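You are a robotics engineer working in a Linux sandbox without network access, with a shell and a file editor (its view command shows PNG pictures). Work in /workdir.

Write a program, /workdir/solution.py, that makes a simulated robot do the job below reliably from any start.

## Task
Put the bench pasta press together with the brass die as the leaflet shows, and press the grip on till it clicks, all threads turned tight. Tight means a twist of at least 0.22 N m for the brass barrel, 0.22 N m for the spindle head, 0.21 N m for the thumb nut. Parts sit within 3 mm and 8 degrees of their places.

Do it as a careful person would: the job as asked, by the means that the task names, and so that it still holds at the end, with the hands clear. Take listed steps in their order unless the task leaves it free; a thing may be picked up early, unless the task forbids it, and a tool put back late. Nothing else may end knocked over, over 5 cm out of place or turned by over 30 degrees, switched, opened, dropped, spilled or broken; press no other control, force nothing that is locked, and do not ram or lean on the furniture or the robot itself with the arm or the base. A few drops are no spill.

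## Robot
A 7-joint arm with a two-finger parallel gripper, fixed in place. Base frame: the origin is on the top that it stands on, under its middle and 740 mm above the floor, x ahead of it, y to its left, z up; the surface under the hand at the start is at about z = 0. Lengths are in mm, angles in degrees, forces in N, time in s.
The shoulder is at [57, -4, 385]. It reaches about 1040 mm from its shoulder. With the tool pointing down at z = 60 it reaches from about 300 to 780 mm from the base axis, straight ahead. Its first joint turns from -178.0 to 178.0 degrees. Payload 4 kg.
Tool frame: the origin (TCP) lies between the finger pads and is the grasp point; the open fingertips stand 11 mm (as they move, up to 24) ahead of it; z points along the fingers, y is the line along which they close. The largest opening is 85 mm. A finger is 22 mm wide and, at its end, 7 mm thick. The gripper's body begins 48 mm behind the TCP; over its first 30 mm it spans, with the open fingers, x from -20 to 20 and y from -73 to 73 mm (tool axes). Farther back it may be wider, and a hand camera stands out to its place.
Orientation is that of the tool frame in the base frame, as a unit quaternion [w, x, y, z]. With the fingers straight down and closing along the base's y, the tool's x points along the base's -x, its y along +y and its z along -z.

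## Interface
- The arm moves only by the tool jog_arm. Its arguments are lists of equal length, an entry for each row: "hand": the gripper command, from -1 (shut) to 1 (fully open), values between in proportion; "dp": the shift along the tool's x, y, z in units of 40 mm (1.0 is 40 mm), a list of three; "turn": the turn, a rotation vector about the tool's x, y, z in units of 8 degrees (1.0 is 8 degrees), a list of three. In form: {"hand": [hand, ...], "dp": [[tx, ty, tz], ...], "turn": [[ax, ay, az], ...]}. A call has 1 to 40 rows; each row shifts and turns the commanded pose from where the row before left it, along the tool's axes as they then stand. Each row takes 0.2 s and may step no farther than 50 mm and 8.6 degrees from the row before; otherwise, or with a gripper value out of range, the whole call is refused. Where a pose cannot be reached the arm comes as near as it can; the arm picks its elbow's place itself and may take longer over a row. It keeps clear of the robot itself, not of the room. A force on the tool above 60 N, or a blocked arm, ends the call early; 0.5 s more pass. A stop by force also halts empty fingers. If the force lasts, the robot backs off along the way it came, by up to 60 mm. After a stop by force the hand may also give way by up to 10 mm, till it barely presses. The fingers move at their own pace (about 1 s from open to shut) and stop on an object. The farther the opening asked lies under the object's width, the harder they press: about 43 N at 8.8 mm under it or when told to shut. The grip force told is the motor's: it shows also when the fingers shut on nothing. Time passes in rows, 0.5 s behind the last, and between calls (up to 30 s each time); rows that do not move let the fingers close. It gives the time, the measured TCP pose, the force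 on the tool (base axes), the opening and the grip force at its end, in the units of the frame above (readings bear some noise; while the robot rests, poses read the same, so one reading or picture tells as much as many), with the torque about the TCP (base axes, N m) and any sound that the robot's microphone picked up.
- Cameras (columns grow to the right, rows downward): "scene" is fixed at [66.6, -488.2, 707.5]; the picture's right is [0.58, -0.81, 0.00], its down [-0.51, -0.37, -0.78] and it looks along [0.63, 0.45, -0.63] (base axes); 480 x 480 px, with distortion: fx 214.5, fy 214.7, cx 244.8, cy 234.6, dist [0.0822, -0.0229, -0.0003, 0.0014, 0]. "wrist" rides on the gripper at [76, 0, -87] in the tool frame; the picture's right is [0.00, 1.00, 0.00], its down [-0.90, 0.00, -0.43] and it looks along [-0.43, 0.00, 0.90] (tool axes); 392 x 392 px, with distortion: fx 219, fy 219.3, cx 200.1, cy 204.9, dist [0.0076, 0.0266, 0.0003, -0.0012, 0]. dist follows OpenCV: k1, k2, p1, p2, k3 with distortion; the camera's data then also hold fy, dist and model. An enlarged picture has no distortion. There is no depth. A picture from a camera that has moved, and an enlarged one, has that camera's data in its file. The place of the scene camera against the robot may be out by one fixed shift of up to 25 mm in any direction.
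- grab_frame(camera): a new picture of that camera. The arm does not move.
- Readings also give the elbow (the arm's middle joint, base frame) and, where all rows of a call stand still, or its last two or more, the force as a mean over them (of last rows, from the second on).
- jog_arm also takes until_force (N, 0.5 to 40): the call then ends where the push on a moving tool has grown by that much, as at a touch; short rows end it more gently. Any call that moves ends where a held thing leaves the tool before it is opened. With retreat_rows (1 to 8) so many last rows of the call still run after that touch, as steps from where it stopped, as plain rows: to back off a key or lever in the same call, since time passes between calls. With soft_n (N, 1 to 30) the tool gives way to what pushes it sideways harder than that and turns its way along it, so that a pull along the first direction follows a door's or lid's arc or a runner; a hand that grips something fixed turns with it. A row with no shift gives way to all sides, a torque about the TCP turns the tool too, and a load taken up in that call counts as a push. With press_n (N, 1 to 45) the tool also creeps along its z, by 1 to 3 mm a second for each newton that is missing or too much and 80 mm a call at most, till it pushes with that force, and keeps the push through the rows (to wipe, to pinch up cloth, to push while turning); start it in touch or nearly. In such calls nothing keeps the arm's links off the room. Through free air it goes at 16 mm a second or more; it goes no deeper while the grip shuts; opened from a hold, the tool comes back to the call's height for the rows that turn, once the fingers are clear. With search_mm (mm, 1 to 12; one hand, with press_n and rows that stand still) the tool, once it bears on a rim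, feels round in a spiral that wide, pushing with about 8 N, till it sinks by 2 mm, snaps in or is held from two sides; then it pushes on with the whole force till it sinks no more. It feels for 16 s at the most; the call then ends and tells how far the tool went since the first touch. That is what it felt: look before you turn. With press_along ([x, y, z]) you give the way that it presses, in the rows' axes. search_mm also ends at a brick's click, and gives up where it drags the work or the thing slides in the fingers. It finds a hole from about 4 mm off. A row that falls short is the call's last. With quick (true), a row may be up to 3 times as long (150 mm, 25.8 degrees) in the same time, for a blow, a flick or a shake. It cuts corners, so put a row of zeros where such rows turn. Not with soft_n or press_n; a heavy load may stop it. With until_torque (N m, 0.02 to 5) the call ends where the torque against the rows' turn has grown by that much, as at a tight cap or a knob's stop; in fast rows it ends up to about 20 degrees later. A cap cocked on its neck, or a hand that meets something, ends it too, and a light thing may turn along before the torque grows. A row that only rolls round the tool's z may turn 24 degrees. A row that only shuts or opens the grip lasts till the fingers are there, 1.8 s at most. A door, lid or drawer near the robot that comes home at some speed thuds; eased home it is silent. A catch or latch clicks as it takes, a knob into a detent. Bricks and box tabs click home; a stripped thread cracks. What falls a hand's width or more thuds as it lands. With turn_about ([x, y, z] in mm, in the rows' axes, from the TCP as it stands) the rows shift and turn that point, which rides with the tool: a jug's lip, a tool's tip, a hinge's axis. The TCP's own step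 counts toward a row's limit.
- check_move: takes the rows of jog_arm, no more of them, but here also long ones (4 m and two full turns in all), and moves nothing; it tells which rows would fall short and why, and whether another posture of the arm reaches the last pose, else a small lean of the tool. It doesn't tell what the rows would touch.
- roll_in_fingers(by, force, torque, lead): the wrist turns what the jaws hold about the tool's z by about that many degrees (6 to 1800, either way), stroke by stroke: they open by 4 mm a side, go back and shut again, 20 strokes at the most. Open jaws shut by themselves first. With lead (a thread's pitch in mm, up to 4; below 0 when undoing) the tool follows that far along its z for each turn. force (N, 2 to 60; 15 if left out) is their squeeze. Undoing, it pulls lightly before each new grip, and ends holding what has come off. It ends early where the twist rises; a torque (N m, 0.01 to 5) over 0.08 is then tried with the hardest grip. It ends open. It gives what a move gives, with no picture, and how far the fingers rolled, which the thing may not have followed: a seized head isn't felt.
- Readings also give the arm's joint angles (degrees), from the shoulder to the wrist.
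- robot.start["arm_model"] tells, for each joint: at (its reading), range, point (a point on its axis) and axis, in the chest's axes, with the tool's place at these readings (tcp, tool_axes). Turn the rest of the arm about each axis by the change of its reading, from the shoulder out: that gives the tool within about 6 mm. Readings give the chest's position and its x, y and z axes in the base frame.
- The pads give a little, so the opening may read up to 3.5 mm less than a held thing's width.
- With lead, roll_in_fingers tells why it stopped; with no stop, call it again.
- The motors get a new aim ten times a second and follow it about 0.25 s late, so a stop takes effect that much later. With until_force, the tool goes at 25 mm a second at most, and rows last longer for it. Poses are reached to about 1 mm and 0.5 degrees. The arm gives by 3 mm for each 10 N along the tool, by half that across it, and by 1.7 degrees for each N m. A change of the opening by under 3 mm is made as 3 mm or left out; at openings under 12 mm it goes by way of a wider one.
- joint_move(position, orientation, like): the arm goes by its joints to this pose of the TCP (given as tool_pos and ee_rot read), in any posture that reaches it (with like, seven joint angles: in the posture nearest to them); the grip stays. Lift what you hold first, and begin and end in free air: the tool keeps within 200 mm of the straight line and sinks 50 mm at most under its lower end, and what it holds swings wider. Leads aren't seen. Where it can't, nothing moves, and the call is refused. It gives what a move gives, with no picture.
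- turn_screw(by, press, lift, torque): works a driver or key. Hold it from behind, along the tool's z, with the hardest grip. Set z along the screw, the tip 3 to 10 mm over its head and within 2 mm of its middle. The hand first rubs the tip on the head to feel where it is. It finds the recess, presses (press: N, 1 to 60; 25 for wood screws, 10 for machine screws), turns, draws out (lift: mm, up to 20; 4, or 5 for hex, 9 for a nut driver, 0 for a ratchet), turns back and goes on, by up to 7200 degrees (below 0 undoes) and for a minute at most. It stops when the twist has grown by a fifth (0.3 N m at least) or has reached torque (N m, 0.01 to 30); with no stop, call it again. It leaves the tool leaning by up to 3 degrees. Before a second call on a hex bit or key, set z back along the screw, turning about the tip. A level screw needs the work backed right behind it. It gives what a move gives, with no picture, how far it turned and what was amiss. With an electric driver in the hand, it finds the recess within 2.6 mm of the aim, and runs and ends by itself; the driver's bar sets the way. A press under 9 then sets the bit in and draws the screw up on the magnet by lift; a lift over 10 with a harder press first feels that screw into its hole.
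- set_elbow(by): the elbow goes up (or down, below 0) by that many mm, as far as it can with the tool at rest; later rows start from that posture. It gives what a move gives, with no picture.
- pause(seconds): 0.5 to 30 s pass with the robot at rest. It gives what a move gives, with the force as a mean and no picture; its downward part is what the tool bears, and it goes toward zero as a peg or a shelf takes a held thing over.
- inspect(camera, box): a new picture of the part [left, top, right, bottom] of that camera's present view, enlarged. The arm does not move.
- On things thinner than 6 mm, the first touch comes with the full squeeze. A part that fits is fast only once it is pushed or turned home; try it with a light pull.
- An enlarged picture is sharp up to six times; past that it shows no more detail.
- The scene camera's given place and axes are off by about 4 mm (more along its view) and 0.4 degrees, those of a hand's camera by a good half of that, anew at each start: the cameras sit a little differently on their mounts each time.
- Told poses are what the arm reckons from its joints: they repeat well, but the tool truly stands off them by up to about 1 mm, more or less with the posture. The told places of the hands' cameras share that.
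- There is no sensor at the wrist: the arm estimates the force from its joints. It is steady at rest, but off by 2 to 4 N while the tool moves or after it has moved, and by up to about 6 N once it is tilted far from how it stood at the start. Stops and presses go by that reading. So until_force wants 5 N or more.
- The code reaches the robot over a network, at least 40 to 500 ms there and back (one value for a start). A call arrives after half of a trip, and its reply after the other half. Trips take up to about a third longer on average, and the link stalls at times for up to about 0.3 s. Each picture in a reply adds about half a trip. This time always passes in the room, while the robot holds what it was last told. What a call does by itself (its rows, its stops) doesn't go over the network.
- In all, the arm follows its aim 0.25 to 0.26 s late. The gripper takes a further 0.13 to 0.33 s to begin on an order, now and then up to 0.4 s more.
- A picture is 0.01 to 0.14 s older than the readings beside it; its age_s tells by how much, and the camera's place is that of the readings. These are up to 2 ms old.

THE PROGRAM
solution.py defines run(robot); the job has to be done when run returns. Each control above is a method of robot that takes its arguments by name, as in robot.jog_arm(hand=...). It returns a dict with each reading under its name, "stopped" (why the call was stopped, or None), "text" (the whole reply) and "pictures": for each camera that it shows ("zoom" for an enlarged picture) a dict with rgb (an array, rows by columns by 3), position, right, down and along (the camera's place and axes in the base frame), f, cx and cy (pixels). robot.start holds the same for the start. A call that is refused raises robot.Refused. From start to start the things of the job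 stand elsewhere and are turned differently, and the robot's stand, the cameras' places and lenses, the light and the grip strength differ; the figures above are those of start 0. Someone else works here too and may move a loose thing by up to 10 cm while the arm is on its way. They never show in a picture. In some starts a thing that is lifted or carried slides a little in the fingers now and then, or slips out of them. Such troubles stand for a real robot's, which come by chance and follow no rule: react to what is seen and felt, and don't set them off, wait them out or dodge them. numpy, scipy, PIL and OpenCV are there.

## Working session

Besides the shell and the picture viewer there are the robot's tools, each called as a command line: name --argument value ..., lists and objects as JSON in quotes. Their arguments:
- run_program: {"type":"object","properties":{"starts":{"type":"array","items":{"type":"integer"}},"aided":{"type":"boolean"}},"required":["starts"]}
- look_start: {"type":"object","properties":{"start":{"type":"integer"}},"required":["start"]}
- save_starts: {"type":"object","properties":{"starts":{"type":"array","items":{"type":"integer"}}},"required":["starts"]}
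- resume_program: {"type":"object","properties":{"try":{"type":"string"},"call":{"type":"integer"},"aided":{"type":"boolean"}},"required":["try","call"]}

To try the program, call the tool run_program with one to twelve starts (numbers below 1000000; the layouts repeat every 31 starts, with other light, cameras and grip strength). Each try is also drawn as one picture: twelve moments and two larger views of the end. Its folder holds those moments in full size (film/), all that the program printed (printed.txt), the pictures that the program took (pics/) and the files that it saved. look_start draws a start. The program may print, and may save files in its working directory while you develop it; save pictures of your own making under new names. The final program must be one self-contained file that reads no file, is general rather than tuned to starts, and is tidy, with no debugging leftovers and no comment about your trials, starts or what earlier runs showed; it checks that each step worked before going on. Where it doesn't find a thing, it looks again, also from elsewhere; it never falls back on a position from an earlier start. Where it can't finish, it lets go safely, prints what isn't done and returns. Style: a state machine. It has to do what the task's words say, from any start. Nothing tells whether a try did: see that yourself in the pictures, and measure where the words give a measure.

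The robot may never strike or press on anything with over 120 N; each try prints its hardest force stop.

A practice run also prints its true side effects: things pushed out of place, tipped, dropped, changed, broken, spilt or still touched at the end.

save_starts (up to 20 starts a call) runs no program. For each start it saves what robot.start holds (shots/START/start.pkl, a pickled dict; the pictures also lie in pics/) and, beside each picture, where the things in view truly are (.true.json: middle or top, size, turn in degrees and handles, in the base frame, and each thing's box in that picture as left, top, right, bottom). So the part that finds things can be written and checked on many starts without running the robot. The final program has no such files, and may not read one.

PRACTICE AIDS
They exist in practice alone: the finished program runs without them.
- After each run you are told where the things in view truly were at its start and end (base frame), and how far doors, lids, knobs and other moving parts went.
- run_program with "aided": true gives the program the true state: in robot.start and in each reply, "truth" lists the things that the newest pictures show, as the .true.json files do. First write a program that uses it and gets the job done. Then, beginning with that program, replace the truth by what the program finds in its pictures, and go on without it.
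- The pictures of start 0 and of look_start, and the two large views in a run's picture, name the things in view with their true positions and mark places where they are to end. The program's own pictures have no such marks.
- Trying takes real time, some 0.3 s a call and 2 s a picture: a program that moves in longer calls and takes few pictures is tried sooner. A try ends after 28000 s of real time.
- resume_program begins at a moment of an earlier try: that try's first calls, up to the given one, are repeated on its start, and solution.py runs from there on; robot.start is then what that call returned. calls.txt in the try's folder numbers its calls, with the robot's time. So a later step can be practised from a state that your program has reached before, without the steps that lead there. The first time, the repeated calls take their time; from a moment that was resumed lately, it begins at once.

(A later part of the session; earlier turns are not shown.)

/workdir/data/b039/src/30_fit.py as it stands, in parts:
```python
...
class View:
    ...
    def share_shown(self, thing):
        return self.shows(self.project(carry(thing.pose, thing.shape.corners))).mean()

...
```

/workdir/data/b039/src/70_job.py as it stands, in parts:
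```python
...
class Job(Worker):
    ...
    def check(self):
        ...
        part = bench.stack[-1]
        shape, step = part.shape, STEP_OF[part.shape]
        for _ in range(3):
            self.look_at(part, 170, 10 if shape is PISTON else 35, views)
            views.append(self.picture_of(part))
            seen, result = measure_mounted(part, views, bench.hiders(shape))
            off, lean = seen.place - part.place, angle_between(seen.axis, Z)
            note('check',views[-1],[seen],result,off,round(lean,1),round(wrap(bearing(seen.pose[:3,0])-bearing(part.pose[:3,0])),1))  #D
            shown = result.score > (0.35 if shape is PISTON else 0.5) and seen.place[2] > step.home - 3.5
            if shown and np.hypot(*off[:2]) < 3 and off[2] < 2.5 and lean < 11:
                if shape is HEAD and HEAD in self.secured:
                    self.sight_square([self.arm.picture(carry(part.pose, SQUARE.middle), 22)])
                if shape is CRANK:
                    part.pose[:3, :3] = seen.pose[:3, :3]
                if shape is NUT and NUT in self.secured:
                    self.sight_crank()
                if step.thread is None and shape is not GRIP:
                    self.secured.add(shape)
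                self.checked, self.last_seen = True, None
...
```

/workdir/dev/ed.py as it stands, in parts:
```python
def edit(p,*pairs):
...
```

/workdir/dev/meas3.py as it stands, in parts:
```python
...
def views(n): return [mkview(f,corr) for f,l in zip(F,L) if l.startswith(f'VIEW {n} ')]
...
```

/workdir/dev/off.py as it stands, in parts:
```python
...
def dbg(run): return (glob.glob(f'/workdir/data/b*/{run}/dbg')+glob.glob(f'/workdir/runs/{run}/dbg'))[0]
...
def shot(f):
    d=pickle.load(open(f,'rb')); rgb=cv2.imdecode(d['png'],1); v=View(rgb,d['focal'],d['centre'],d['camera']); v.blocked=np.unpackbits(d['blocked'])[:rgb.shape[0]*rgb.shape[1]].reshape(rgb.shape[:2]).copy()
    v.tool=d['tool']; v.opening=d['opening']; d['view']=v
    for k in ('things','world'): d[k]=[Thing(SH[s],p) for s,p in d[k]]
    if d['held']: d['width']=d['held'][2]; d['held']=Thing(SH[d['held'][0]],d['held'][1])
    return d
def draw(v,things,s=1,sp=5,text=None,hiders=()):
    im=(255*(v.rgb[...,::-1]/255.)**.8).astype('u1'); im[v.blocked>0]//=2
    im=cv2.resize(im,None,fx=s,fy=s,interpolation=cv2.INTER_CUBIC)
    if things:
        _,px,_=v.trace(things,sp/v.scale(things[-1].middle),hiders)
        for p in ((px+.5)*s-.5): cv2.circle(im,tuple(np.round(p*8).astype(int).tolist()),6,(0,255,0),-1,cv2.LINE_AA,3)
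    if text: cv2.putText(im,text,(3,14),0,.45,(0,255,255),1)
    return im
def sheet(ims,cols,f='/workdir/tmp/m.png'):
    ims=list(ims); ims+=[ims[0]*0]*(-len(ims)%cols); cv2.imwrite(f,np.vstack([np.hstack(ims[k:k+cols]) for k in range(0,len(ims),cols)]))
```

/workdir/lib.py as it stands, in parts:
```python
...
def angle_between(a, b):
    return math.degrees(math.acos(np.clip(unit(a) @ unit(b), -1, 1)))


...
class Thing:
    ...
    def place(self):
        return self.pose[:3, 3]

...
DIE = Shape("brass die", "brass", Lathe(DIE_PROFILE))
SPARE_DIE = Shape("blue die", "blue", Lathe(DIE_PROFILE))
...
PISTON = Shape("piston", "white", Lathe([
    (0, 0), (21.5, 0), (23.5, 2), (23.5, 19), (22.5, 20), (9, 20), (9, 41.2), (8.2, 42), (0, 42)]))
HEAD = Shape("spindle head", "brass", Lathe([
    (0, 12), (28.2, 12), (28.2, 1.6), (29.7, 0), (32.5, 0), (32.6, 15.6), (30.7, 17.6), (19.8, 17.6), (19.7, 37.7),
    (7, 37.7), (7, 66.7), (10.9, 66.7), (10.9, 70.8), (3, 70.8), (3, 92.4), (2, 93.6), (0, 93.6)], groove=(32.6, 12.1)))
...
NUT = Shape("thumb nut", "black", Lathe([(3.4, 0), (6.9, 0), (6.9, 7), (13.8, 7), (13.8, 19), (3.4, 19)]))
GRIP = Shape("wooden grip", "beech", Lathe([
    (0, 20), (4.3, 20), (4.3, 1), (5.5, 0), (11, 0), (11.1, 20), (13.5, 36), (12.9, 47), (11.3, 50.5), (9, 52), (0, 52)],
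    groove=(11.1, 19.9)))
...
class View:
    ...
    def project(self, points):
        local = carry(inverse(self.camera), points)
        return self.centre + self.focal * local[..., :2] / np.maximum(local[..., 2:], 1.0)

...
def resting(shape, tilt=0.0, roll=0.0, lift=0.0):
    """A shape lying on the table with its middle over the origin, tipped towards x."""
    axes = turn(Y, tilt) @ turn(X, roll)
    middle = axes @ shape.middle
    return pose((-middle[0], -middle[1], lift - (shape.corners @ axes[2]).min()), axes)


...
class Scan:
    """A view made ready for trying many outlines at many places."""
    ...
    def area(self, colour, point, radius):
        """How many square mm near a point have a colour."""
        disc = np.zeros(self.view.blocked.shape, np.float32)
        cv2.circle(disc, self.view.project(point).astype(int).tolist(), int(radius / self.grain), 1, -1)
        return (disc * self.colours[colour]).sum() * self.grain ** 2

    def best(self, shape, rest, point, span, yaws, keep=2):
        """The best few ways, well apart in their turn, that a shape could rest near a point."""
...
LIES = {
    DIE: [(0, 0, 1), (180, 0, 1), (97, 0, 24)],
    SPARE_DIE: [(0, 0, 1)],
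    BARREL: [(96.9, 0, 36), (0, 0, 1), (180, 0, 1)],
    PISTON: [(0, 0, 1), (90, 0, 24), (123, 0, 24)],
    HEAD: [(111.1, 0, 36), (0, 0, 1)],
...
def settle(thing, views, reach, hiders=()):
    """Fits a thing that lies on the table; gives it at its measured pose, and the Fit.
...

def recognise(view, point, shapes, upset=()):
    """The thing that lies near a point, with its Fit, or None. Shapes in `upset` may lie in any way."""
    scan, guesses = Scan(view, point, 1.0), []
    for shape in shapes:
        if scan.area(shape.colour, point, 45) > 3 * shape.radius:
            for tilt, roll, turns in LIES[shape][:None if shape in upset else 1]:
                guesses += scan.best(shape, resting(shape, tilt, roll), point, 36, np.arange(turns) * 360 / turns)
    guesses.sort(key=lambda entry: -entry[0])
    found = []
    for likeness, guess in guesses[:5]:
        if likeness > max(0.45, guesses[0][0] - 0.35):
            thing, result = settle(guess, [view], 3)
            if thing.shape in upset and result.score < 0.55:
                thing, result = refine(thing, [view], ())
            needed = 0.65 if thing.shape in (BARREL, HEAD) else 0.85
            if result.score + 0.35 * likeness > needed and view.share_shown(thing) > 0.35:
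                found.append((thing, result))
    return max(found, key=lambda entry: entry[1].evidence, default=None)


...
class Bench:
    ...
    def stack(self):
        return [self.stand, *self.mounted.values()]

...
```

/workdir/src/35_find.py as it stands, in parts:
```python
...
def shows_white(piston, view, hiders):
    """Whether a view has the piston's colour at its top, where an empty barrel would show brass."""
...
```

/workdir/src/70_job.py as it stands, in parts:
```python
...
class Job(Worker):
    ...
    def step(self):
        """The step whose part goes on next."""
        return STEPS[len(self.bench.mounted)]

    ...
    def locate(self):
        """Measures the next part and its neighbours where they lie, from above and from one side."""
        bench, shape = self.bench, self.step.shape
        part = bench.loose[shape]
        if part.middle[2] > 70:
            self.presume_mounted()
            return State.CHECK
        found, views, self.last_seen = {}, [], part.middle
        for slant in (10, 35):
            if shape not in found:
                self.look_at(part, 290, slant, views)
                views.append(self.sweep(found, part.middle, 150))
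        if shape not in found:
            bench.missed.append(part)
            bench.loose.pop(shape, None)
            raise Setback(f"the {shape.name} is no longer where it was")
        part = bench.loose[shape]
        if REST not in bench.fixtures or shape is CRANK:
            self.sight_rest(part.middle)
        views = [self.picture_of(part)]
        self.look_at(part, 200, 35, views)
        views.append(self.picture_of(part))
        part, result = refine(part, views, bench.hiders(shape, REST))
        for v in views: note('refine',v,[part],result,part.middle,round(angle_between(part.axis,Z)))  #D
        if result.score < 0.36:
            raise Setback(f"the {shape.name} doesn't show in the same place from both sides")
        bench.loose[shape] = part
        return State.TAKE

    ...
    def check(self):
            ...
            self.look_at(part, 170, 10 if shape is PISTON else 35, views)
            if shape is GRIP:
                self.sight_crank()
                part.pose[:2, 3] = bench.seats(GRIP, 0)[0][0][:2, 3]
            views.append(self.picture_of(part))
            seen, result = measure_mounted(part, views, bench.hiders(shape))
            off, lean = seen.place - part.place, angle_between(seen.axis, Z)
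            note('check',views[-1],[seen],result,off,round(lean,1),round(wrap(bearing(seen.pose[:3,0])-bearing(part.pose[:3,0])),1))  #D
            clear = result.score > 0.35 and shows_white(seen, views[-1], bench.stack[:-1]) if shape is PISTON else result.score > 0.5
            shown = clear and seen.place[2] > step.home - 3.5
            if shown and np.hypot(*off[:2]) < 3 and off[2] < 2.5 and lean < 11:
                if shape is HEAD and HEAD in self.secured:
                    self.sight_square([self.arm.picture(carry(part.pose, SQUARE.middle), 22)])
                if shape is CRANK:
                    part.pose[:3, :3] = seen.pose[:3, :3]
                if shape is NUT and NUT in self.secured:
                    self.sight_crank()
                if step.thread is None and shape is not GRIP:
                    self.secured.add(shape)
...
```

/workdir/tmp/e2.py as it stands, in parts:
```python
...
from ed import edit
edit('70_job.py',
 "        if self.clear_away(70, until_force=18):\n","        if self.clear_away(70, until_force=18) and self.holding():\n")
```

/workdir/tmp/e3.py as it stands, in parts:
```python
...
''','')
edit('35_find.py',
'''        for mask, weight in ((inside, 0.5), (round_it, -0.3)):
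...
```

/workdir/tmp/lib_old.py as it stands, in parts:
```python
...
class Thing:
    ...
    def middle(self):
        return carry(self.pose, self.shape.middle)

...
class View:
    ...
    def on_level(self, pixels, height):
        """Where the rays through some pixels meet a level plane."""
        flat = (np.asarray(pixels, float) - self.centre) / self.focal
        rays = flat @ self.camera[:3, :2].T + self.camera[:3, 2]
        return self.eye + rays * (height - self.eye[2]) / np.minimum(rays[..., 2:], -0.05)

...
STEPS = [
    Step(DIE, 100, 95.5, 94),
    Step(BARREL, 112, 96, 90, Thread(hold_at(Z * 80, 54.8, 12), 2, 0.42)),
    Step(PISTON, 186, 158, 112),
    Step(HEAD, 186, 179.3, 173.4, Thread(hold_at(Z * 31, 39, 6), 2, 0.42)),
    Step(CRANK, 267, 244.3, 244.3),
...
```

View /workdir/tmp/m.png

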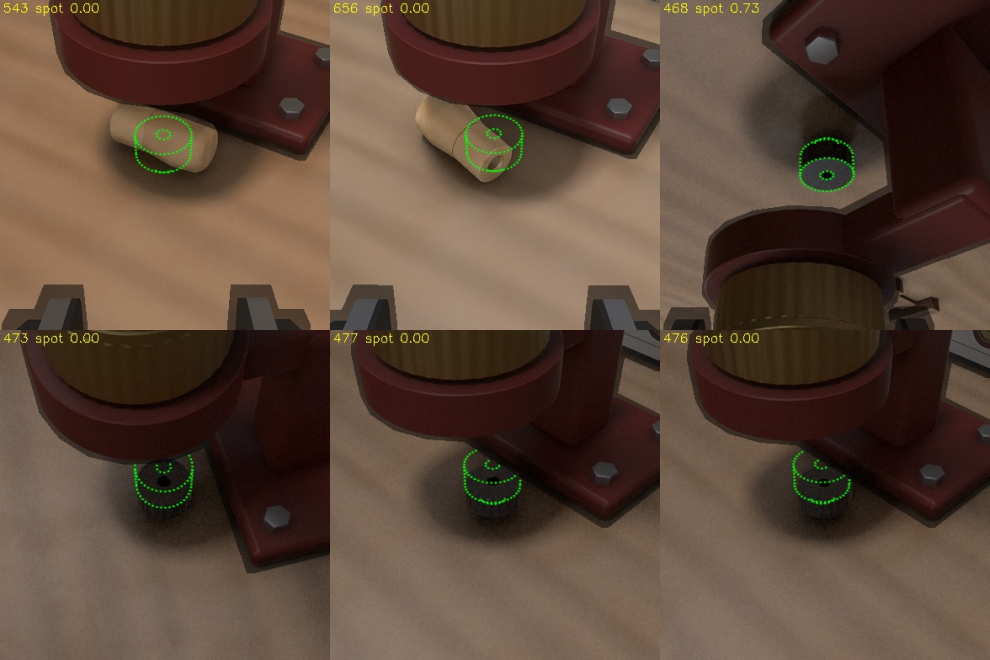

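```bash
cd /workdir && cat dev/off.py dev/dm.py dev/t_hide.py; cat src/55_debug.py; cat src/65_bench.py
```

```text
import sys,glob,pickle,time; sys.path[:0]=['/workdir','/workdir/dev']
import lib
from lib import *
lib.log=lambda *a:None
np.set_printoptions(precision=1,suppress=True,linewidth=200)
SH={s.name:s for s in vars(lib).values() if isinstance(s,Shape)}
def dbg(run): return (glob.glob(f'/workdir/data/b*/{run}/dbg')+glob.glob(f'/workdir/runs/{run}/dbg'))[0]
class Fake:
    Refused=RuntimeError
    def __init__(s,start): s.start=start
def ck(run,n,state='*'):
    d=dbg(run); first=pickle.load(open(d+'/000_ck_FIND_STAND.pkl','rb')); c=pickle.load(open(glob.glob(f'{d}/{n:03d}_ck_{state}.pkl')[0],'rb'))
    j=Job(Fake(first['start'])); a=j.arm; b=j.bench
    for k in ('fixtures','mounted','loose'): setattr(b,k,{SH[s]:Thing(SH[s],p) for s,p in c[k].items()})
    b.upset={SH[s] for s in c['upset']}; j.secured={SH[s] for s in c['secured']}
    j.held=c['held'] and Thing(SH[c['held'][0]],c['held'][1])
    for k,v in c["job"].items(): setattr(j,k,v)
    for k,v in c['arm'].items(): setattr(a,k,v)
    setq(j,c['joints'],a.asked_opening if not j.held else j.held_width); return j
def setq(j,q,opening=None):
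    a=j.arm; T=j.model.tools(np.array([q],float))[0]; x,y,z,w=Rot.from_matrix(T[:3,:3]).as_quat()
    a.reading=dict(a.reading); a.reading.update({'joint angles':list(q),'tool_pos':list(T[:3,3]),'ee_rot':[w,x,y,z]}); a.aim=T
    if opening is not None: a.reading['opening']=opening
def shot(f):
    d=pickle.load(open(f,'rb')); rgb=cv2.imdecode(d['png'],1); v=View(rgb,d['focal'],d['centre'],d['camera']); v.blocked=np.unpackbits(d['blocked'])[:rgb.shape[0]*rgb.shape[1]].reshape(rgb.shape[:2]).copy()
    v.tool=d['tool']; v.opening=d['opening']; d['view']=v
    for k in ('things','world'): d[k]=[Thing(SH[s],p) for s,p in d[k]]
    if d['held']: d['width']=d['held'][2]; d['held']=Thing(SH[d['held'][0]],d['held'][1])
    return d
def draw(v,things,s=1,sp=5,text=None,hiders=()):
    im=(255*(v.rgb[...,::-1]/255.)**.8).astype('u1'); im[v.blocked>0]//=2
    im=cv2.resize(im,None,fx=s,fy=s,interpolation=cv2.INTER_CUBIC)
    if things:
        _,px,_=v.trace(things,sp/v.scale(things[-1].middle),hiders)
        for p in ((px+.5)*s-.5): cv2.circle(im,tuple(np.round(p*8).astype(int).tolist()),6,(0,255,0),-1,cv2.LINE_AA,3)
    if text: cv2.putText(im,text,(3,14),0,.45,(0,255,255),1)
    return im
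def sheet(ims,cols,f='/workdir/tmp/m.png'):
    ims=list(ims); ims+=[ims[0]*0]*(-len(ims)%cols); cv2.imwrite(f,np.vstack([np.hstack(ims[k:k+cols]) for k in range(0,len(ims),cols)]))
import sys,glob,cv2,numpy as np
# dm.py RUN COLS SIZE n1 n2 ... -> tmp/m.png
run=glob.glob(f'/workdir/runs/{sys.argv[1]}*')+glob.glob(f'/workdir/data/r{sys.argv[1]}*'); cols,size=int(sys.argv[2]),int(sys.argv[3]); ims=[]
for n in sys.argv[4:]:
    r=run[0]
    if ':' in n: a,n=n.split(':'); r=sorted(glob.glob(f'/workdir/runs/{a}*'))[0]
    k,_,tag=n.partition('_')
    f=sorted(glob.glob(f'{r}/dbg/{int(k):03d}_{tag}*.jpg')) or glob.glob(f'{r}/pics/{int(k):03d}_*.png')
    ims.append(cv2.resize(cv2.imread(f[0]),(size,size),interpolation=cv2.INTER_AREA))
while len(ims)%cols: ims.append(ims[0]*0)
cv2.imwrite('/workdir/tmp/m.png',np.vstack([np.hstack(ims[i:i+cols]) for i in range(0,len(ims),cols)]))


import zlib
class Clumsy(Job):
    PATIENCE = 8
    def __init__(self, robot):
        super().__init__(robot)
        self.hidden = set(); self.rng = np.random.default_rng(zlib.crc32(robot.start['pictures']['wrist']['rgb'].tobytes())); self.goals = None
    def truth(self, shape):
        t = getattr(SEEN[-1], 'truth', {}).get(shape.name)
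        return t and (t['centre'], 'tilt', t['tilt'])
    def take(self):
        p = self.bench.loose[self.step.shape]
        log('TRUE', p.shape.name, self.truth(p.shape), 'est', p.middle, round(angle_between(p.axis, Z)))
        return super().take()
    def plan_transfer(self, part):
        shape, bench, rng = part.shape, self.bench, self.rng; self.goals = None
        if shape not in self.hidden:
            planner = Planner(self.model, bench.things(shape)); under = shape is not BARREL and rng.random() < 0.6
            for k in range(40):
                xy = heading(rng.uniform(0, 360)) * rng.uniform(0, 32) if under and k < 3 else np.array([rng.uniform(-540, 580), rng.uniform(-370, 380), 0])
                spot = carry(bench.stand.pose, xy)
                if not (under and k < 3) and (not 260 < np.linalg.norm(spot) < 830 or (np.linalg.norm(xy) < 380 and xy[1] < 60)): continue
                tilt, roll, _ = LIES[shape][0]
                rests = [resting(shape, tilt, roll, 2.5) @ pose(axes=turn(Z, s)) for s in (range(0, 360, 15) if tilt else [0])]
                ok = [y for y in range(0, 360, 15) if clearance(carry(pose(spot, turn(Z, y)) @ rests[0], shape.corners)[None], 0.0, bench.things(shape))[0] > 8]
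                if not ok: continue
                goals = np.array([pose(spot, turn(Z, y)) @ r for y in ok for r in rests])
                transfer = planner.transfer(part, holds_on(shape), goals, self.arm.joints, self.failed_grasps)
                if transfer:
                    self.goals = goals
                    return transfer, State.PARK
            self.hidden.add(shape)
        return super().plan_transfer(part)
    def park(self):
        if self.goals is None: return super().park()
        goals, self.goals, arm, shape = self.goals, None, self.arm, self.held.shape
        self.hidden.add(shape)
        reach = self.bring_over([goals], 10)
        if reach is None: return super().park()
        arm.glide(pose(-Z * 4) @ reach.tool, 12, until_force=6)
        log('DROP', shape.name, carry(inverse(self.bench.stand.pose), self.in_hand.middle))
        self.bench.loose[shape] = self.in_hand
        self.back_out(reach.opening); self.clear_away()
        del self.bench.loose[shape]
        self.setbacks[len(self.secured)] = 0; self.last_seen = None
        return State.SURVEY
def run(robot):
    global print
    import builtins; say = builtins.print; print = lambda *a, **k: say(*a, **k) if k or isinstance(a[0], str) else None
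    Clumsy(robot).run()
import pickle, os  #D
def note(tag,view,things,result,*more):  #D
    log(tag,view.n,things[-1].shape.name,'score',round(result.score,2),'len',round(result.length),*more)  #D
    os.makedirs('dbg',exist_ok=True)  #D
    im=np.ascontiguousarray((255*(view.rgb[...,::-1]/255.)**.8).astype('u1')); im[view.blocked>0]//=2  #D
    _,px,_=view.trace(things,5/view.scale(things[-1].middle))  #D
    for p in px: cv2.circle(im,tuple(np.round(p*8).astype(int).tolist()),5,(0,255,0),-1,cv2.LINE_AA,3)  #D
    cv2.putText(im,f'{view.n} {tag} {result.score:.2f}',(3,14),0,.5,(0,255,255),1); cv2.imwrite(f'dbg/{view.n:03d}_{tag}.jpg',im)  #D
    pickle.dump(dict(png=cv2.imencode('.png',view.rgb)[1],focal=view.focal,centre=view.centre,camera=view.camera,blocked=np.packbits(view.blocked),tool=view.tool,opening=view.opening,things=[(t.shape.name,t.pose) for t in things],world=[(t.shape.name,t.pose) for t in JOB[0].bench.things()],held=JOB[0].held and (JOB[0].held.shape.name,JOB[0].held.pose,JOB[0].held_width)),open(f'dbg/{view.n:03d}_{tag}.pkl','wb'))  #D
JOB=[]  #D
def checkpoint(job,state):  #D
    JOB[:]=[job]; os.makedirs('dbg',exist_ok=True); T=lambda d:{k.name:v.pose for k,v in d.items()}; b=job.bench; a=job.arm  #D
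    pickle.dump(dict(state=state.name,fixtures=T(b.fixtures),mounted=T(b.mounted),loose=T(b.loose),upset=[s.name for s in b.upset],secured=[s.name for s in job.secured],held=job.held and (job.held.shape.name,job.held.pose),job={k:getattr(job,k) for k in ('held_width','calibrated','checked','failed_grasps','last_seen','setbacks')},arm={k:getattr(a,k) for k in ('asked_opening','aim','mount_error','heard')},joints=a.joints,start={k:v for k,v in a.robot.start.items() if k!='pictures'}|{'pictures':{'wrist':a.lens}} if COUNT[0]==0 else None),open(f'dbg/{COUNT[0]:03d}_ck_{state.name}.pkl','wb'))  #D
# ---------------------------------------------------------------- the steps of the leaflet, and what is on the bench

@dataclass
class Thread:
    """The hold for turning a part, the thread's pitch, and the twist to stop at."""

    hold: Hold
    lead: float
    torque: float


@dataclass
class Step:
    """The heights of a part's underside as it begins to go on, as it is let go, and at home."""

    shape: Shape
    entry: float
    rest: float
    home: float
    thread: Thread = None

    @property
    def slides_home(self):
        return self.rest - self.home > 10


STEPS = [
    Step(DIE, 100, 95.5, 94),
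    Step(BARREL, 112, 96, 90, Thread(hold_at(Z * 80, 54.8, 12), 2, 0.42)),
    Step(PISTON, 186, 158, 112),
    Step(HEAD, 186, 179.3, 173.4, Thread(hold_at(Z * 31, 39, 6), 2, 0.42)),
    Step(CRANK, 267, 244.3, 244.3),
    Step(NUT, 267, 259.6, 254.3, Thread(hold_at(Z * 15, 27.6, 6), 1, 0.33)),
    Step(GRIP, 272.3, 256.3, 254.3)]
STEP_OF = {step.shape: step for step in STEPS}


class Bench:
    """What is known of the things on the bench."""

    def __init__(self):
        self.fixtures = {ROBOT_MOUNT: Thing(ROBOT_MOUNT, np.eye(4))}
        self.mounted = {}
        self.loose = {}
        self.upset = set()
        self.missed = []

    @property
    def stand(self):
        return self.fixtures[STAND]

    @property
    def stack(self):
        return [self.stand, *self.mounted.values()]

    def set_stand(self, stand):
        self.fixtures.update({STAND: stand, WALLS: Thing(WALLS, stand.pose)})

    def things(self, without=None):
        everything = [*self.fixtures.values(), *self.mounted.values(), *self.loose.values()]
        return [thing for thing in everything if thing.shape is not without]

    def hiders(self, *without):
        """The things that may stand between the camera and some others."""
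        return [thing for thing in self.things(WALLS) if thing.shape not in without]

    def standing(self):
        """The tall things that stay where they are."""
        return self.hiders(REST, *self.loose)

    def on_table(self, point):
        x, y, _ = carry(inverse(self.stand.pose), point)
        return -600 < x < 620 and -415 < y < 420

    def table_marks(self):
        """Points spread over those parts of the table that have nothing on them or over them."""
        grid = carry(self.stand.pose, np.array([(x, y, 15.0) for x in range(-560, 601, 60) for y in range(-390, 391, 60)]))
        return grid[clearance(grid[:, None] + Z * np.arange(0, 300, 30)[:, None], 0.0, self.standing()) > 20]

    def deceptive(self, thing):
        """Whether a thing was twice not found at a place where it had seemed to be."""
        return sum(other.shape is thing.shape and math.dist(other.middle, thing.middle) < 25 for other in self.missed) > 1

    def note(self, thing):
        """Takes down where a loose thing is; whatever was thought to be there has gone."""
        self.loose = {shape: other for shape, other in self.loose.items() if np.linalg.norm(other.middle - thing.middle) > 20}
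        self.loose[thing.shape] = thing

    def seats(self, shape, height):
        """The poses that a part can have at a height over its place, in sets, the best set first."""
        place = carry(self.mounted[CRANK].pose, X * CRANK_THROW) if shape is GRIP else self.stand.place
        place = place * [1, 1, 0] + Z * height
        if shape is not CRANK:
            return [np.array([pose(place, turn(Z, yaw)) for yaw in range(0, 360, 15)])]
        shown = bearing(self.stand.pose[:3, 0])
        nearest = shown + wrap(bearing(self.mounted[HEAD].pose[:3, 0]) - shown, 90)
        return [np.array([pose(place, turn(Z, nearest + yaw)) for yaw in yaws]) for yaws in ((0,), (90, 180, 270))]

    def free_spot(self, part):
        """A free piece of the table in easy reach where a part could be left."""
        grid = carry(self.stand.pose, np.array([(x, y, 0.0) for x in range(-400, 401, 30) for y in range(-280, 141, 30)]))
        room = clearance(grid[:, None] + Z * [[10], [90]], 0.0, self.things(part.shape), 150.0)
        awkward = unhandiness(grid) + np.abs(np.linalg.norm(grid, axis=1) - BEST_REACH) / 4
        return grid[np.argmax(room - awkward - np.linalg.norm(grid - part.middle, axis=1) / 15)]

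    def parking(self, part):
        """The poses in which a part could be left on the table, in sets, the handiest first.

        The crank may also be left on a slant, from which it sinks flat.
        """
        spot, sets = self.free_spot(part), []
        lies = [lie[:2] for lie in LIES[part.shape]]
        if part.shape is CRANK:
            lies += [(tilt, 0) for tilt in (30, -30, 50, -50, 65, -65)] + [(0, 55), (0, -55)]
        for tilt, roll in sorted(lies, key=lambda lie: abs(lie[0]) + 1.3 * abs(lie[1])):
            spins = range(0, 360, 15) if tilt % 180 and part.shape is not CRANK else [0]
            rests = [resting(part.shape, tilt, roll, 2.5) @ pose(axes=turn(Z, spin)) for spin in spins]
            sets.append(np.array([pose(spot, turn(Z, yaw)) @ rest for yaw in range(0, 360, 15) for rest in rests]))
        return sets
```

```bash
cd /workdir && dev/build.sh >/dev/null && cat dev/build.sh && cat src/30_fit.py && cat > tmp/u1.py <<'E'
import sys; sys.path.insert(0,'dev')
from off import *
for run,n,sh in (('044_start8',543,GRIP),('044_start19',656,GRIP),('044_start24',473,NUT),('044_start24',476,NUT),('044_start24',477,NUT)):
    d=shot(f'{dbg(run)}/{n:03d}_spot.pkl'); v=d['view']; p=d['things'][0].place
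    scan=Scan(v,p,1.0); print(run,n,'area',round(scan.area(sh.colour,p,45)),3*sh.radius)
    g=[]
    for tilt,roll,turns in LIES[sh]:
        g+=scan.best(sh,resting(sh,tilt,roll),p,36,np.arange(turns)*360/turns)
    g.sort(key=lambda e:-e[0])
    for l,t in g[:5]:
        th,r=settle(t,[v],3); print('  ',round(l,2),round(r.score,2),round(r.length),th.middle-p,round(angle_between(th.axis,Z)),round(v.share_shown(th),2))
E
python tmp/u1.py
```

```text
#!/bin/bash
# build.sh [extras]: debug build; build.sh final: stripped build
cd /workdir; cat src/*.py > lib.py
if [ "$1" = final ]; then grep -v '  #D$' lib.py > solution.py; else cat lib.py $@ > solution.py; fi
# ---------------------------------------------------------------- measuring in pictures

class View:
    """A picture without distortion, with its camera's pose and what blocks its sight."""

    def __init__(self, rgb, focal, centre, camera):
        self.rgb, self.focal, self.centre, self.camera = rgb, focal, np.array(centre, float), camera
        self.lab = cv2.cvtColor(rgb.astype(np.float32) / 255, cv2.COLOR_RGB2Lab) * np.float32([1, 1.5, 1.5])
        self.blocked = np.zeros(rgb.shape[:2], np.uint8)
        self._slopes = {}

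    @property
    def eye(self):
        return self.camera[:3, 3]

    def project(self, points):
        local = carry(inverse(self.camera), points)
        return self.centre + self.focal * local[..., :2] / np.maximum(local[..., 2:], 1.0)

    def on_level(self, pixels, height):
        """Where the rays through some pixels meet a level plane."""
        flat = (np.asarray(pixels, float) - self.centre) / self.focal
        rays = flat @ self.camera[:3, :2].T + self.camera[:3, 2]
        return self.eye + rays * (height - self.eye[2]) / np.minimum(rays[..., 2:], -0.05)

    def scale(self, point):
        """Pixels per mm at a point."""
        return self.focal / max((point - self.eye) @ self.camera[:3, 2], 1.0)

    def in_front(self, hull, near=20.0):
        """Points that span the piece of a convex body that lies before the camera."""
        depth = (hull - self.eye) @ self.camera[:3, 2] - near
        ahead = depth > 0
        share = depth[ahead, None] / (depth[ahead, None] - depth[~ahead])
        cuts = hull[ahead, None] + share[..., None] * (hull[~ahead] - hull[ahead, None])
        return np.vstack([hull[ahead], cuts.reshape(-1, 3)])

    def cover(self, things, border=0):
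        """The mask of the pixels that some things cover."""
        mask = np.zeros(self.rgb.shape[:2], np.uint8)
        for thing in things:
            for hull in (carry(thing.pose, hull) for hull in thing.shape.hulls):
                pixels = self.project(self.in_front(hull))
                if len(pixels):
                    cv2.fillConvexPoly(mask, cv2.convexHull(np.round(pixels).astype(np.int32)), 1)
        return cv2.dilate(mask, np.ones((2 * border + 1,) * 2, np.uint8))

    def shows(self, pixels, mask=0):
        """Which of some pixels lie in the picture, with nothing in their way and outside a mask."""
        limit = np.array(self.blocked.shape[::-1]) - 3
        cells = np.clip(np.round(pixels), 0, limit).astype(int)
        return np.all((pixels > 2) & (pixels < limit), axis=1) & ((self.blocked | mask)[cells[:, 1], cells[:, 0]] == 0)

    def share_shown(self, thing):
        return self.shows(self.project(carry(thing.pose, thing.shape.corners))).mean()

    def slopes(self, blur):
        """The colour gradients along x and y, in units of the picture's usual gradient."""
        if blur not in self._slopes:
            smooth = cv2.GaussianBlur(self.lab, (0, 0), blur)
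            dx, dy = cv2.Scharr(smooth, -1, 1, 0) / 32, cv2.Scharr(smooth, -1, 0, 1) / 32
            usual = np.percentile(np.sqrt((dx ** 2 + dy ** 2).sum(2)), 40) + 0.05
            self._slopes[blur] = dx / usual, dy / usual
        return self._slopes[blur]

    def trace(self, things, spacing, hiders=()):
        """The things' visible edge points, their pixels and their normals in the picture."""
        points, tangents = outline(things, self.eye, spacing, hiders)
        pixels = self.project(points)
        along = unit(self.project(points + 0.1 * tangents) - pixels)
        shown = self.shows(pixels)
        return points[shown], pixels[shown], (along[:, ::-1] * [1, -1])[shown]

    def edges_across(self, pixels, normals, reach, blur):
        """Offsets and strengths (0 to 1) of the edges that cross each pixel's normal."""
        offsets = np.arange(-reach - 1, reach + 2, dtype=float)
        at = (pixels[:, None] + offsets[:, None] * normals[:, None]).astype(np.float32)
        dx, dy = (cv2.remap(d, at, None, cv2.INTER_CUBIC) for d in self.slopes(blur))
        nx, ny = normals.T[..., None, None]
        across, along = np.linalg.norm(dx * nx + dy * ny, axis=2), np.linalg.norm(dx * ny - dy * nx, axis=2)
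        left, mid, right = across[:, :-2], across[:, 1:-1], across[:, 2:]
        peak = (mid > left) & (mid >= right)
        clear = np.maximum(mid - 1.5 * along[:, 1:-1] - 1, 0)
        shift = 0.5 * (right - left) / np.maximum(2 * mid - left - right, 1e-6)
        return offsets[1:-1] + peak * shift, peak * clear / (clear + 2)


def edge_rows(view, things, frame, hiders, width):
    """For one view: how each edge point moves with the things and with the camera, and the edges near it, in mm."""
    scale = view.scale(frame[:3, 3])
    spacing = max(5 / scale, 0.7 * width)
    points, pixels, normals = view.trace(things, spacing, hiders)
    if not len(points):
        return None
    local = carry(inverse(view.camera), points)
    pull = np.column_stack([normals, -(normals * local[:, :2]).sum(1) / local[:, 2]])
    pull *= view.focal / local[:, 2:] / scale
    in_frame = pull @ view.camera[:3, :3].T @ frame[:3, :3]
    rows = np.hstack([in_frame, np.radians(np.cross(carry(inverse(frame), points), in_frame)),
                      -pull, -np.radians(np.cross(local, pull))])
    width_px = max(width * scale, 0.8)
    blur = 1.0 if width_px < 4 else 2.0
    offsets, strengths = view.edges_across(pixels, normals, math.ceil(3 * width_px), blur)
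    return rows, offsets / scale, strengths, width_px / scale, spacing * len(rows)


@dataclass
class Fit:
    """The motion that lays things on their edges, the camera's own correction, and the share found of the edges' length."""

    motion: np.ndarray
    camera: np.ndarray
    score: float = 0.0
    length: float = 0.0

    @property
    def evidence(self):
        return (self.score - 0.4) * self.length


def fit(things, views, frame, slack, reach, hiders=(), camera_slack=(0, 0)):
    """Moves things as one body till their edges lie on those of the views.

    `slack` gives the likely shifts and turns along the axes of `frame`; `reach` how far off the edges may be.
    """
    give = np.maximum(np.concatenate([slack, np.repeat(camera_slack, 3)]), 1e-4)
    stiffness = np.diag(1 / give ** 2)
    finest = max(0.2, 0.8 / max(view.scale(frame[:3, 3]) for view in views))
    rounds = max(1, math.ceil(math.log(max(reach / finest, 1), 1.7)))
    result, total = Fit(np.eye(4), np.eye(4)), np.zeros(12)
    for width in [*np.geomspace(max(reach, finest), finest, rounds + 1), finest]:
        moved, pivot = [thing.moved(result.motion) for thing in things], result.motion @ frame
        data = [edge_rows(view, moved, pivot, hiders, width) for view in views]
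        data = [d for d in data if d is not None]
        if sum(len(d[0]) for d in data) < 12:
            return Fit(np.eye(4), np.eye(4))
        step = np.zeros(12)
        for _ in range(6):
            A, b, found = stiffness.copy(), -stiffness @ total, []
            for rows, offsets, strengths, sigma, _ in data:
                weights = strengths * np.exp(-0.5 * ((offsets - (rows @ step)[:, None]) / sigma) ** 2)
                found.append(np.minimum(weights.max(1) * 3, 1))
                weights /= (weights.sum(1, keepdims=True) + 0.15) * len(rows) / 100 * max(sigma, 0.3) ** 2
                A += rows.T @ (rows * weights.sum(1, keepdims=True))
                b += rows.T @ (weights * offsets).sum(1)
            step = np.linalg.solve(A, b)
        total += step
        result = Fit(pivot @ twist(step[:6]) @ inverse(frame), result.camera @ twist(step[6:]),
                     float(np.concatenate(found).mean()), sum(d[4] for d in data))
        for view in views:
            view.camera = view.camera @ twist(step[6:])
    return result


044_start8 543 area 0 84.69356528095862
   0.45 0.8 151 [-3.3  6.3 12.8] 86 0.87
   0.4 0.0 0 [-7.9 42.5 12.8] 86 0.03
   0.37 0.43 97 [10.   9.8 26. ] 180 0.7
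   0.35 0.28 114 [11.4 12.  26. ] 0 0.21
044_start19 656 area 7 84.69356528095862
   0.42 0.0 0 [-18.4  40.3  12.8] 86 0.01
   0.4 0.82 266 [-17.3  -2.7  12.8] 86 0.82
   0.36 0.0 0 [19.2 41.4 26. ] 180 0.14
   0.34 0.0 0 [19.2 41.4 26. ] 0 0.03
044_start24 473 area 117 50.261416613541655
   0.4 0.0 0 [-48.9  11.1   2.1] 45 0.06
   0.39 0.0 0 [-51.6  15.3   2.1] 45 0.0
   0.39 0.0 0 [-44.9  16.7   4.3] 90 0.03
   0.39 0.0 0 [-50.6  10.6   4.3] 90 0.03
   0.38 0.0 0 [-43.1  16.7   0. ] 0 0.0
044_start24 476 area 317 50.261416613541655
   0.39 0.0 0 [35.8 20.3 -3.4] 45 0.0
   0.38 0.0 0 [33.6 20.8 -1.2] 90 0.0
   0.38 0.0 0 [35.8 20.3 -3.4] 45 0.0
   0.38 0.0 0 [35.7 20.8 -1.2] 90 0.03
   0.38 0.0 0 [-23.8  70.3  -5.5] 0 0.03
044_start24 477 area 354 50.261416613541655
   0.41 0.22 163 [ 0.1 -0.9  2.1] 45 0.97
   0.39 0.0 0 [36.9 13.2  2.1] 45 0.0
   0.38 0.0 0 [28.9 20.1  4.3] 90 0.0
   0.38 0.0 0 [34.9 16.8  4.3] 90 0.0
   0.38 0.0 0 [37.3 15.9  0. ] 0 0.0
```

```bash
cd /workdir && nproc && ls runs | wc -l && ls runs/*/dbg/*_spot.pkl data/b*/*/dbg/*_spot.pkl 2>/dev/null | wc -l && cat > tmp/u2.py <<'E'
import sys; sys.path.insert(0,'dev')
from off import *
ims=[]
for run,n in (('044_start24',468),('044_start24',473),('044_start24',476),('044_start24',477)):
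    d=shot(f'{dbg(run)}/{n:03d}_spot.pkl'); v=d['view']
    im=(255*np.minimum(v.rgb[...,::-1]/110.,1)**.6).astype('u1')
    c=v.project(d['things'][0].place).astype(int)
    ims.append(cv2.resize(im[c[1]-70:c[1]+70,c[0]-70:c[0]+70],(280,280),interpolation=cv2.INTER_CUBIC))
sheet(ims,4)
E
python tmp/u2.py; grep -n "spot\|=====\|SETBACK\|DROP" runs/044_start24/log.txt | sed -n '/DROP thumb/,$p' | head -60
```

```text
2
185
7552
549:DROP thumb nut [11.3  7.2  8.7]
553:===== SURVEY 5 t 1209.2 call 453
557:spot 458 [201.4  97.6  15. ] ('blue die', array([199.3,  98.6,   9. ]), 0.74, 147)
560:spot 463 [ 617.9 -737.3   15. ] None
561:spot 464 [ 551.  -401.3   15. ] ('wooden grip', array([ 562.3, -404.2,   12.8]), 0.73, 76)
562:===== SEARCH 5 t 1240.3 call 464
565:spot 468 thumb nut score 0.73 len 188
566:spot 468 [464.7 -28.8  15. ] ('thumb nut', array([466.3, -31.4,   9.5]), 0.73, 62)
567:===== LOCATE 5 t 1247.8 call 468
571:spot 473 thumb nut score 0.0 len 0
572:spot 473 [466.3 -31.4   9.5] None
574:spot 476 thumb nut score 0.0 len 0
575:spot 476 [465.4 -36.7  15. ] None
576:spot 477 thumb nut score 0.0 len 0
577:spot 477 [466.3 -31.4   9.5] None
578:SETBACK the thumb nut is no longer where it was
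579:===== RECOVER 5 t 1263.9 call 477
581:===== SURVEY 5 t 1268.5 call 478
585:spot 483 thumb nut score 0.0 len 0
586:spot 483 [468.7 -17.5  15. ] None
587:spot 484 thumb nut score 0.0 len 0
588:spot 484 [466.3 -31.4   0. ] None
591:spot 488 [198.9  97.9  15. ] ('blue die', array([199.5,  98.9,   9. ]), 0.74, 147)
594:spot 493 [ 621.3 -735.5   15. ] None
595:spot 494 [ 550.7 -400.5   15. ] ('wooden grip', array([ 562.4, -404.5,   12.8]), 0.77, 84)
596:===== SEARCH 5 t 1303.9 call 494
599:spot 498 thumb nut score 0.74 len 191
600:spot 498 [465.5 -31.5  15. ] ('thumb nut', array([466.4, -31.5,   9.5]), 0.74, 65)
601:===== LOCATE 5 t 1311.4 call 498
605:spot 503 thumb nut score 0.0 len 0
606:spot 503 [466.4 -31.5   9.5] None
608:spot 506 thumb nut score 0.0 len 0
609:spot 506 [464.8 -35.7  15. ] None
610:spot 507 thumb nut score 0.0 len 0
611:spot 507 [466.4 -31.5   9.5] None
612:SETBACK the thumb nut is no longer where it was
613:===== RECOVER 5 t 1327.3 call 507
615:===== SURVEY 5 t 1331.7 call 508
619:spot 513 thumb nut score 0.0 len 0
620:spot 513 [466.4 -31.5   0. ] None
623:spot 517 [200.2  98.   15. ] ('blue die', array([199.4,  98.9,   9. ]), 0.74, 145)
626:spot 522 [ 620.6 -733.1   15. ] None
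627:spot 523 [ 550.5 -402.    15. ] ('wooden grip', array([ 562.7, -404.6,   12.8]), 0.8, 92)
628:spot 524 [428.9  25.4  15. ] None
629:===== SEARCH 5 t 1366.7 call 524
632:spot 528 thumb nut score 0.75 len 189
633:spot 528 [464.9 -29.2  15. ] ('thumb nut', array([466.2, -31.8,   9.5]), 0.75, 65)
634:spot 529 thumb nut score 0.75 len 192
635:spot 529 [453.3 -28.1  -0. ] ('thumb nut', array([466.2, -31.8,   9.5]), 0.75, 67)
640:spot 534 wooden grip score 0.7 len 291
641:spot 534 [ 561.4 -408.7   15. ] ('wooden grip', array([ 561.7, -402.9,   12.8]), 0.7, 86)
642:spot 535 thumb nut score 0.0 len 0
643:spot 535 [ 459.8 -332.1   15. ] None
648:spot 540 blue die score 0.77 len 417
649:spot 540 [201.7 103.5  15. ] ('blue die', array([198.3,  99.1,   9. ]), 0.77, 154)
650:spot 541 thumb nut score 0.74 len 193
651:spot 541 [466.4 -31.6  15. ] ('thumb nut', array([466.3, -32.2,   9.5]), 0.74, 66)
652:spot 542 thumb nut score 0.0 len 0
653:spot 542 [333.4 134.8  15. ] None
657:spot 546 thumb nut score 0.0 len 0
```

View /workdir/tmp/m.png

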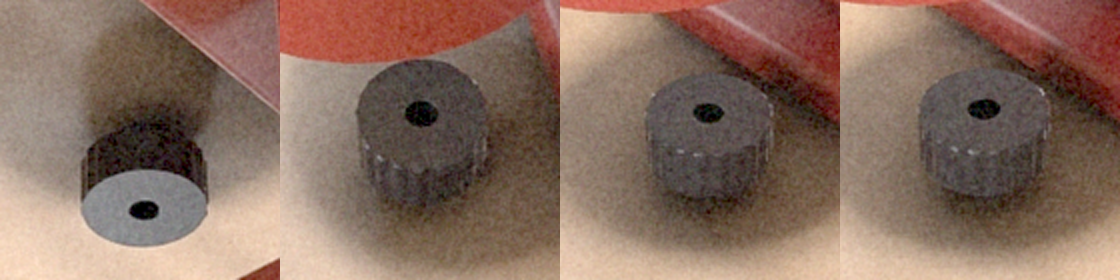

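```bash
cd /workdir && cp lib.py tmp/lib_old.py && python - <<'E'
import sys; sys.path.insert(0,'dev')
from ed import edit
edit('35_find.py', ('def recognise(view, point, shapes, upset=()):','            thing, result = settle(guess, [view], 3)'),
'''def recognise(view, point, shapes, upset=()):
    """The thing that lies near a point, with its Fit, or None.

    Shapes in `upset` may lie in any way, also in a shadow that takes their colour away.
    """
    scan, guesses = Scan(view, point, 1.0), []
    for shape in shapes:
        if shape in upset or scan.area(shape.colour, point, 45) > 3 * shape.radius:
            for tilt, roll, turns in LIES[shape][:None if shape in upset else 1]:
                guesses += scan.best(shape, resting(shape, tilt, roll), point, 36, np.arange(turns) * 360 / turns)
    guesses = sorted((entry for entry in guesses if view.share_shown(entry[1]) > 0.3), key=lambda entry: -entry[0])
    found = []
    for likeness, guess in guesses[:5]:
        if likeness > max(0.35 if guess.shape in upset else 0.45, guesses[0][0] - 0.35):
''')
E
sed -n '/^def recognise(view/,/^def recognise_perched/p' src/35_find.py; cat dev/ed.py
```

```text
def recognise(view, point, shapes, upset=()):
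    """The thing that lies near a point, with its Fit, or None.

    Shapes in `upset` may lie in any way, also in a shadow that takes their colour away.
    """
    scan, guesses = Scan(view, point, 1.0), []
    for shape in shapes:
        if shape in upset or scan.area(shape.colour, point, 45) > 3 * shape.radius:
            for tilt, roll, turns in LIES[shape][:None if shape in upset else 1]:
                guesses += scan.best(shape, resting(shape, tilt, roll), point, 36, np.arange(turns) * 360 / turns)
    guesses = sorted((entry for entry in guesses if view.share_shown(entry[1]) > 0.3), key=lambda entry: -entry[0])
    found = []
    for likeness, guess in guesses[:5]:
        if likeness > max(0.35 if guess.shape in upset else 0.45, guesses[0][0] - 0.35):
            thing, result = settle(guess, [view], 3)
            if thing.shape in upset and result.score < 0.55:
                thing, result = refine(thing, [view], ())
            needed = 0.65 if thing.shape in (BARREL, HEAD) else 0.85
            if result.score + 0.35 * likeness > needed and view.share_shown(thing) > 0.35:
                found.append((thing, result))
    return max(found, key=lambda entry: entry[1].evidence, default=None)


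def recognise_perched(shape, views, point, stack):
def edit(p,*pairs):
    p='/workdir/src/'+p; s=open(p).read()
    for a,b in zip(pairs[::2],pairs[1::2]):
        if isinstance(a,tuple):
            i=s.index(a[0]); j=s.index(a[1],i); s=s[:i]+b+s[j:]
        else:
            assert s.count(a)==1,(s.count(a),a); s=s.replace(a,b)
    open(p,'w').write(s)
```

```bash
cd /workdir && dev/build.sh && cat > tmp/u3.py <<'E'
import sys,random,re,inspect; sys.path[:0]=['dev','tmp']
from off import *
src=open('tmp/lib_old.py').read(); i=src.index('def recognise(view'); j=src.index('def recognise_perched')
exec(src[i:j].replace('def recognise(','def old_recognise('),vars(lib))
fs=sorted(glob.glob('runs/04[2-4]*/dbg/*_spot.pkl')+glob.glob('runs/039*/dbg/*_spot.pkl')); random.seed(1); random.shuffle(fs)
part=int(sys.argv[1]); t0=time.time(); n=0
for f in fs[part::2]:
    if time.time()-t0>480: break
    d=shot(f); v=d['view']; th=d['things'][0]
    p=v.on_level(np.array(v.rgb.shape[1::-1])/2-.5,15.0)
    mounted={t.shape for t in d['world'] if t.middle[2]>85}
    shapes=[s for s in LIES if s not in mounted]
    nxt=[s.shape for s in STEPS if s.shape not in mounted]
    if not nxt: continue
    up={nxt[0]}; n+=1
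    a=lib.old_recognise(v,p,shapes,up); b=lib.recognise(v,p,shapes,up)
    D=lambda r:r and (r[0].shape.name,np.round(r[0].middle).tolist(),round(angle_between(r[0].axis,Z)),round(r[1].score,2),round(r[1].evidence))
    if (a is None)!=(b is None) or a and (a[0].shape is not b[0].shape or math.dist(a[0].middle,b[0].middle)>3):
        print(f[5:],nxt[0].name,'|',D(a),'|',D(b),flush=True)
print('n',n)
E
OMP_NUM_THREADS=1 python tmp/u3.py 0 > tmp/o0.txt & OMP_NUM_THREADS=1 python tmp/u3.py 1 > tmp/o1.txt; wait; cat tmp/o0.txt tmp/o1.txt
```

```text
044_start25/dbg/387_spot.pkl piston | None | ('piston', [407.0, 2.0, 21.0], 0, 0.8, 143)
042_start7/dbg/038_spot.pkl brass die | ('blue die', [628.0, 333.0, 9.0], 0, 0.64, 97) | ('brass die', [628.0, 333.0, 9.0], 0, 0.64, 97)
044_start19/dbg/667_spot.pkl wooden grip | None | ('wooden grip', [374.0, 248.0, 13.0], 86, 1.0, 49)
n 304
043_start23/dbg/825_spot.pkl thumb nut | None | ('thumb nut', [579.0, 248.0, 14.0], 90, 0.72, 60)
043_start2/dbg/376_spot.pkl spindle head | None | ('spindle head', [390.0, 263.0, 19.0], 111, 0.59, 83)
044_start25/dbg/558_spot.pkl spindle head | None | ('spindle head', [-27.0, 325.0, 19.0], 111, 0.78, 356)
042_start1/dbg/080_spot.pkl brass die | ('blue die', [118.0, 211.0, 9.0], 0, 0.8, 125) | ('brass die', [118.0, 211.0, 9.0], 0, 0.8, 125)
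044_start19/dbg/996_spot.pkl wooden grip | None | ('wooden grip', [373.0, 248.0, 13.0], 86, 1.0, 44)
039_start160/dbg/264_spot.pkl brass die | ('blue die', [119.0, 210.0, 9.0], 0, 0.79, 124) | ('brass die', [119.0, 210.0, 9.0], 0, 0.79, 124)
042_start1/dbg/264_spot.pkl brass die | ('blue die', [118.0, 211.0, 9.0], 0, 0.79, 122) | ('brass die', [118.0, 211.0, 9.0], 0, 0.79, 122)
n 304
```

```bash
cd /workdir && python - <<'E'
import sys; sys.path.insert(0,'dev')
from ed import edit
edit('35_find.py', '''    Shapes in `upset` may lie in any way, also in a shadow that takes their colour away.
''','''    Shapes in `upset` may lie in any way, also in a shadow that takes their colour away; the dies differ by colour alone.
''','''        if shape in upset or scan.area(''','''        if (shape in upset and shape is not DIE) or scan.area(''')
edit('70_job.py','for slant in (10, 35):','for slant in (10, 35, 50):',
'''            clear = result.score > 0.35 and shows_white(seen, views[-1], bench.stack[:-1]) if shape is PISTON else result.score > 0.5
            shown = clear and seen.place[2] > step.home - 3.5
''','''            shown = result.score > (0.35 if shape is PISTON else 0.5) and seen.place[2] > step.home - 3.5
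            shown = shown and (shape is not PISTON or shows_white(seen, views[-1], bench.stack[:-1]))
''')
E
dev/build.sh && cat > tmp/u4.py <<'E'
import sys; sys.path[:0]=['dev','tmp']
from off import *
ims=[]
for run,n,sh in (('044_start25',387,PISTON),('044_start19',667,GRIP),('043_start23',825,NUT),('043_start2',376,HEAD),('044_start25',558,HEAD),('044_start8',543,GRIP),('044_start19',656,GRIP),('044_start19',996,GRIP)):
    d=shot(f'{dbg(run)}/{n:03d}_spot.pkl'); v=d['view']; p=v.on_level(np.array(v.rgb.shape[1::-1])/2-.5,15.0)
    r=recognise(v,p,[sh,SPARE_DIE],{sh})
    ims.append(cv2.resize(draw(v,[r[0]] if r else [],text=f'{run} {n} {r and round(r[1].score,2)}'),(280,280),interpolation=cv2.INTER_AREA))
sheet(ims,4)
E
python tmp/u4.py
```

```text
(no output)
```

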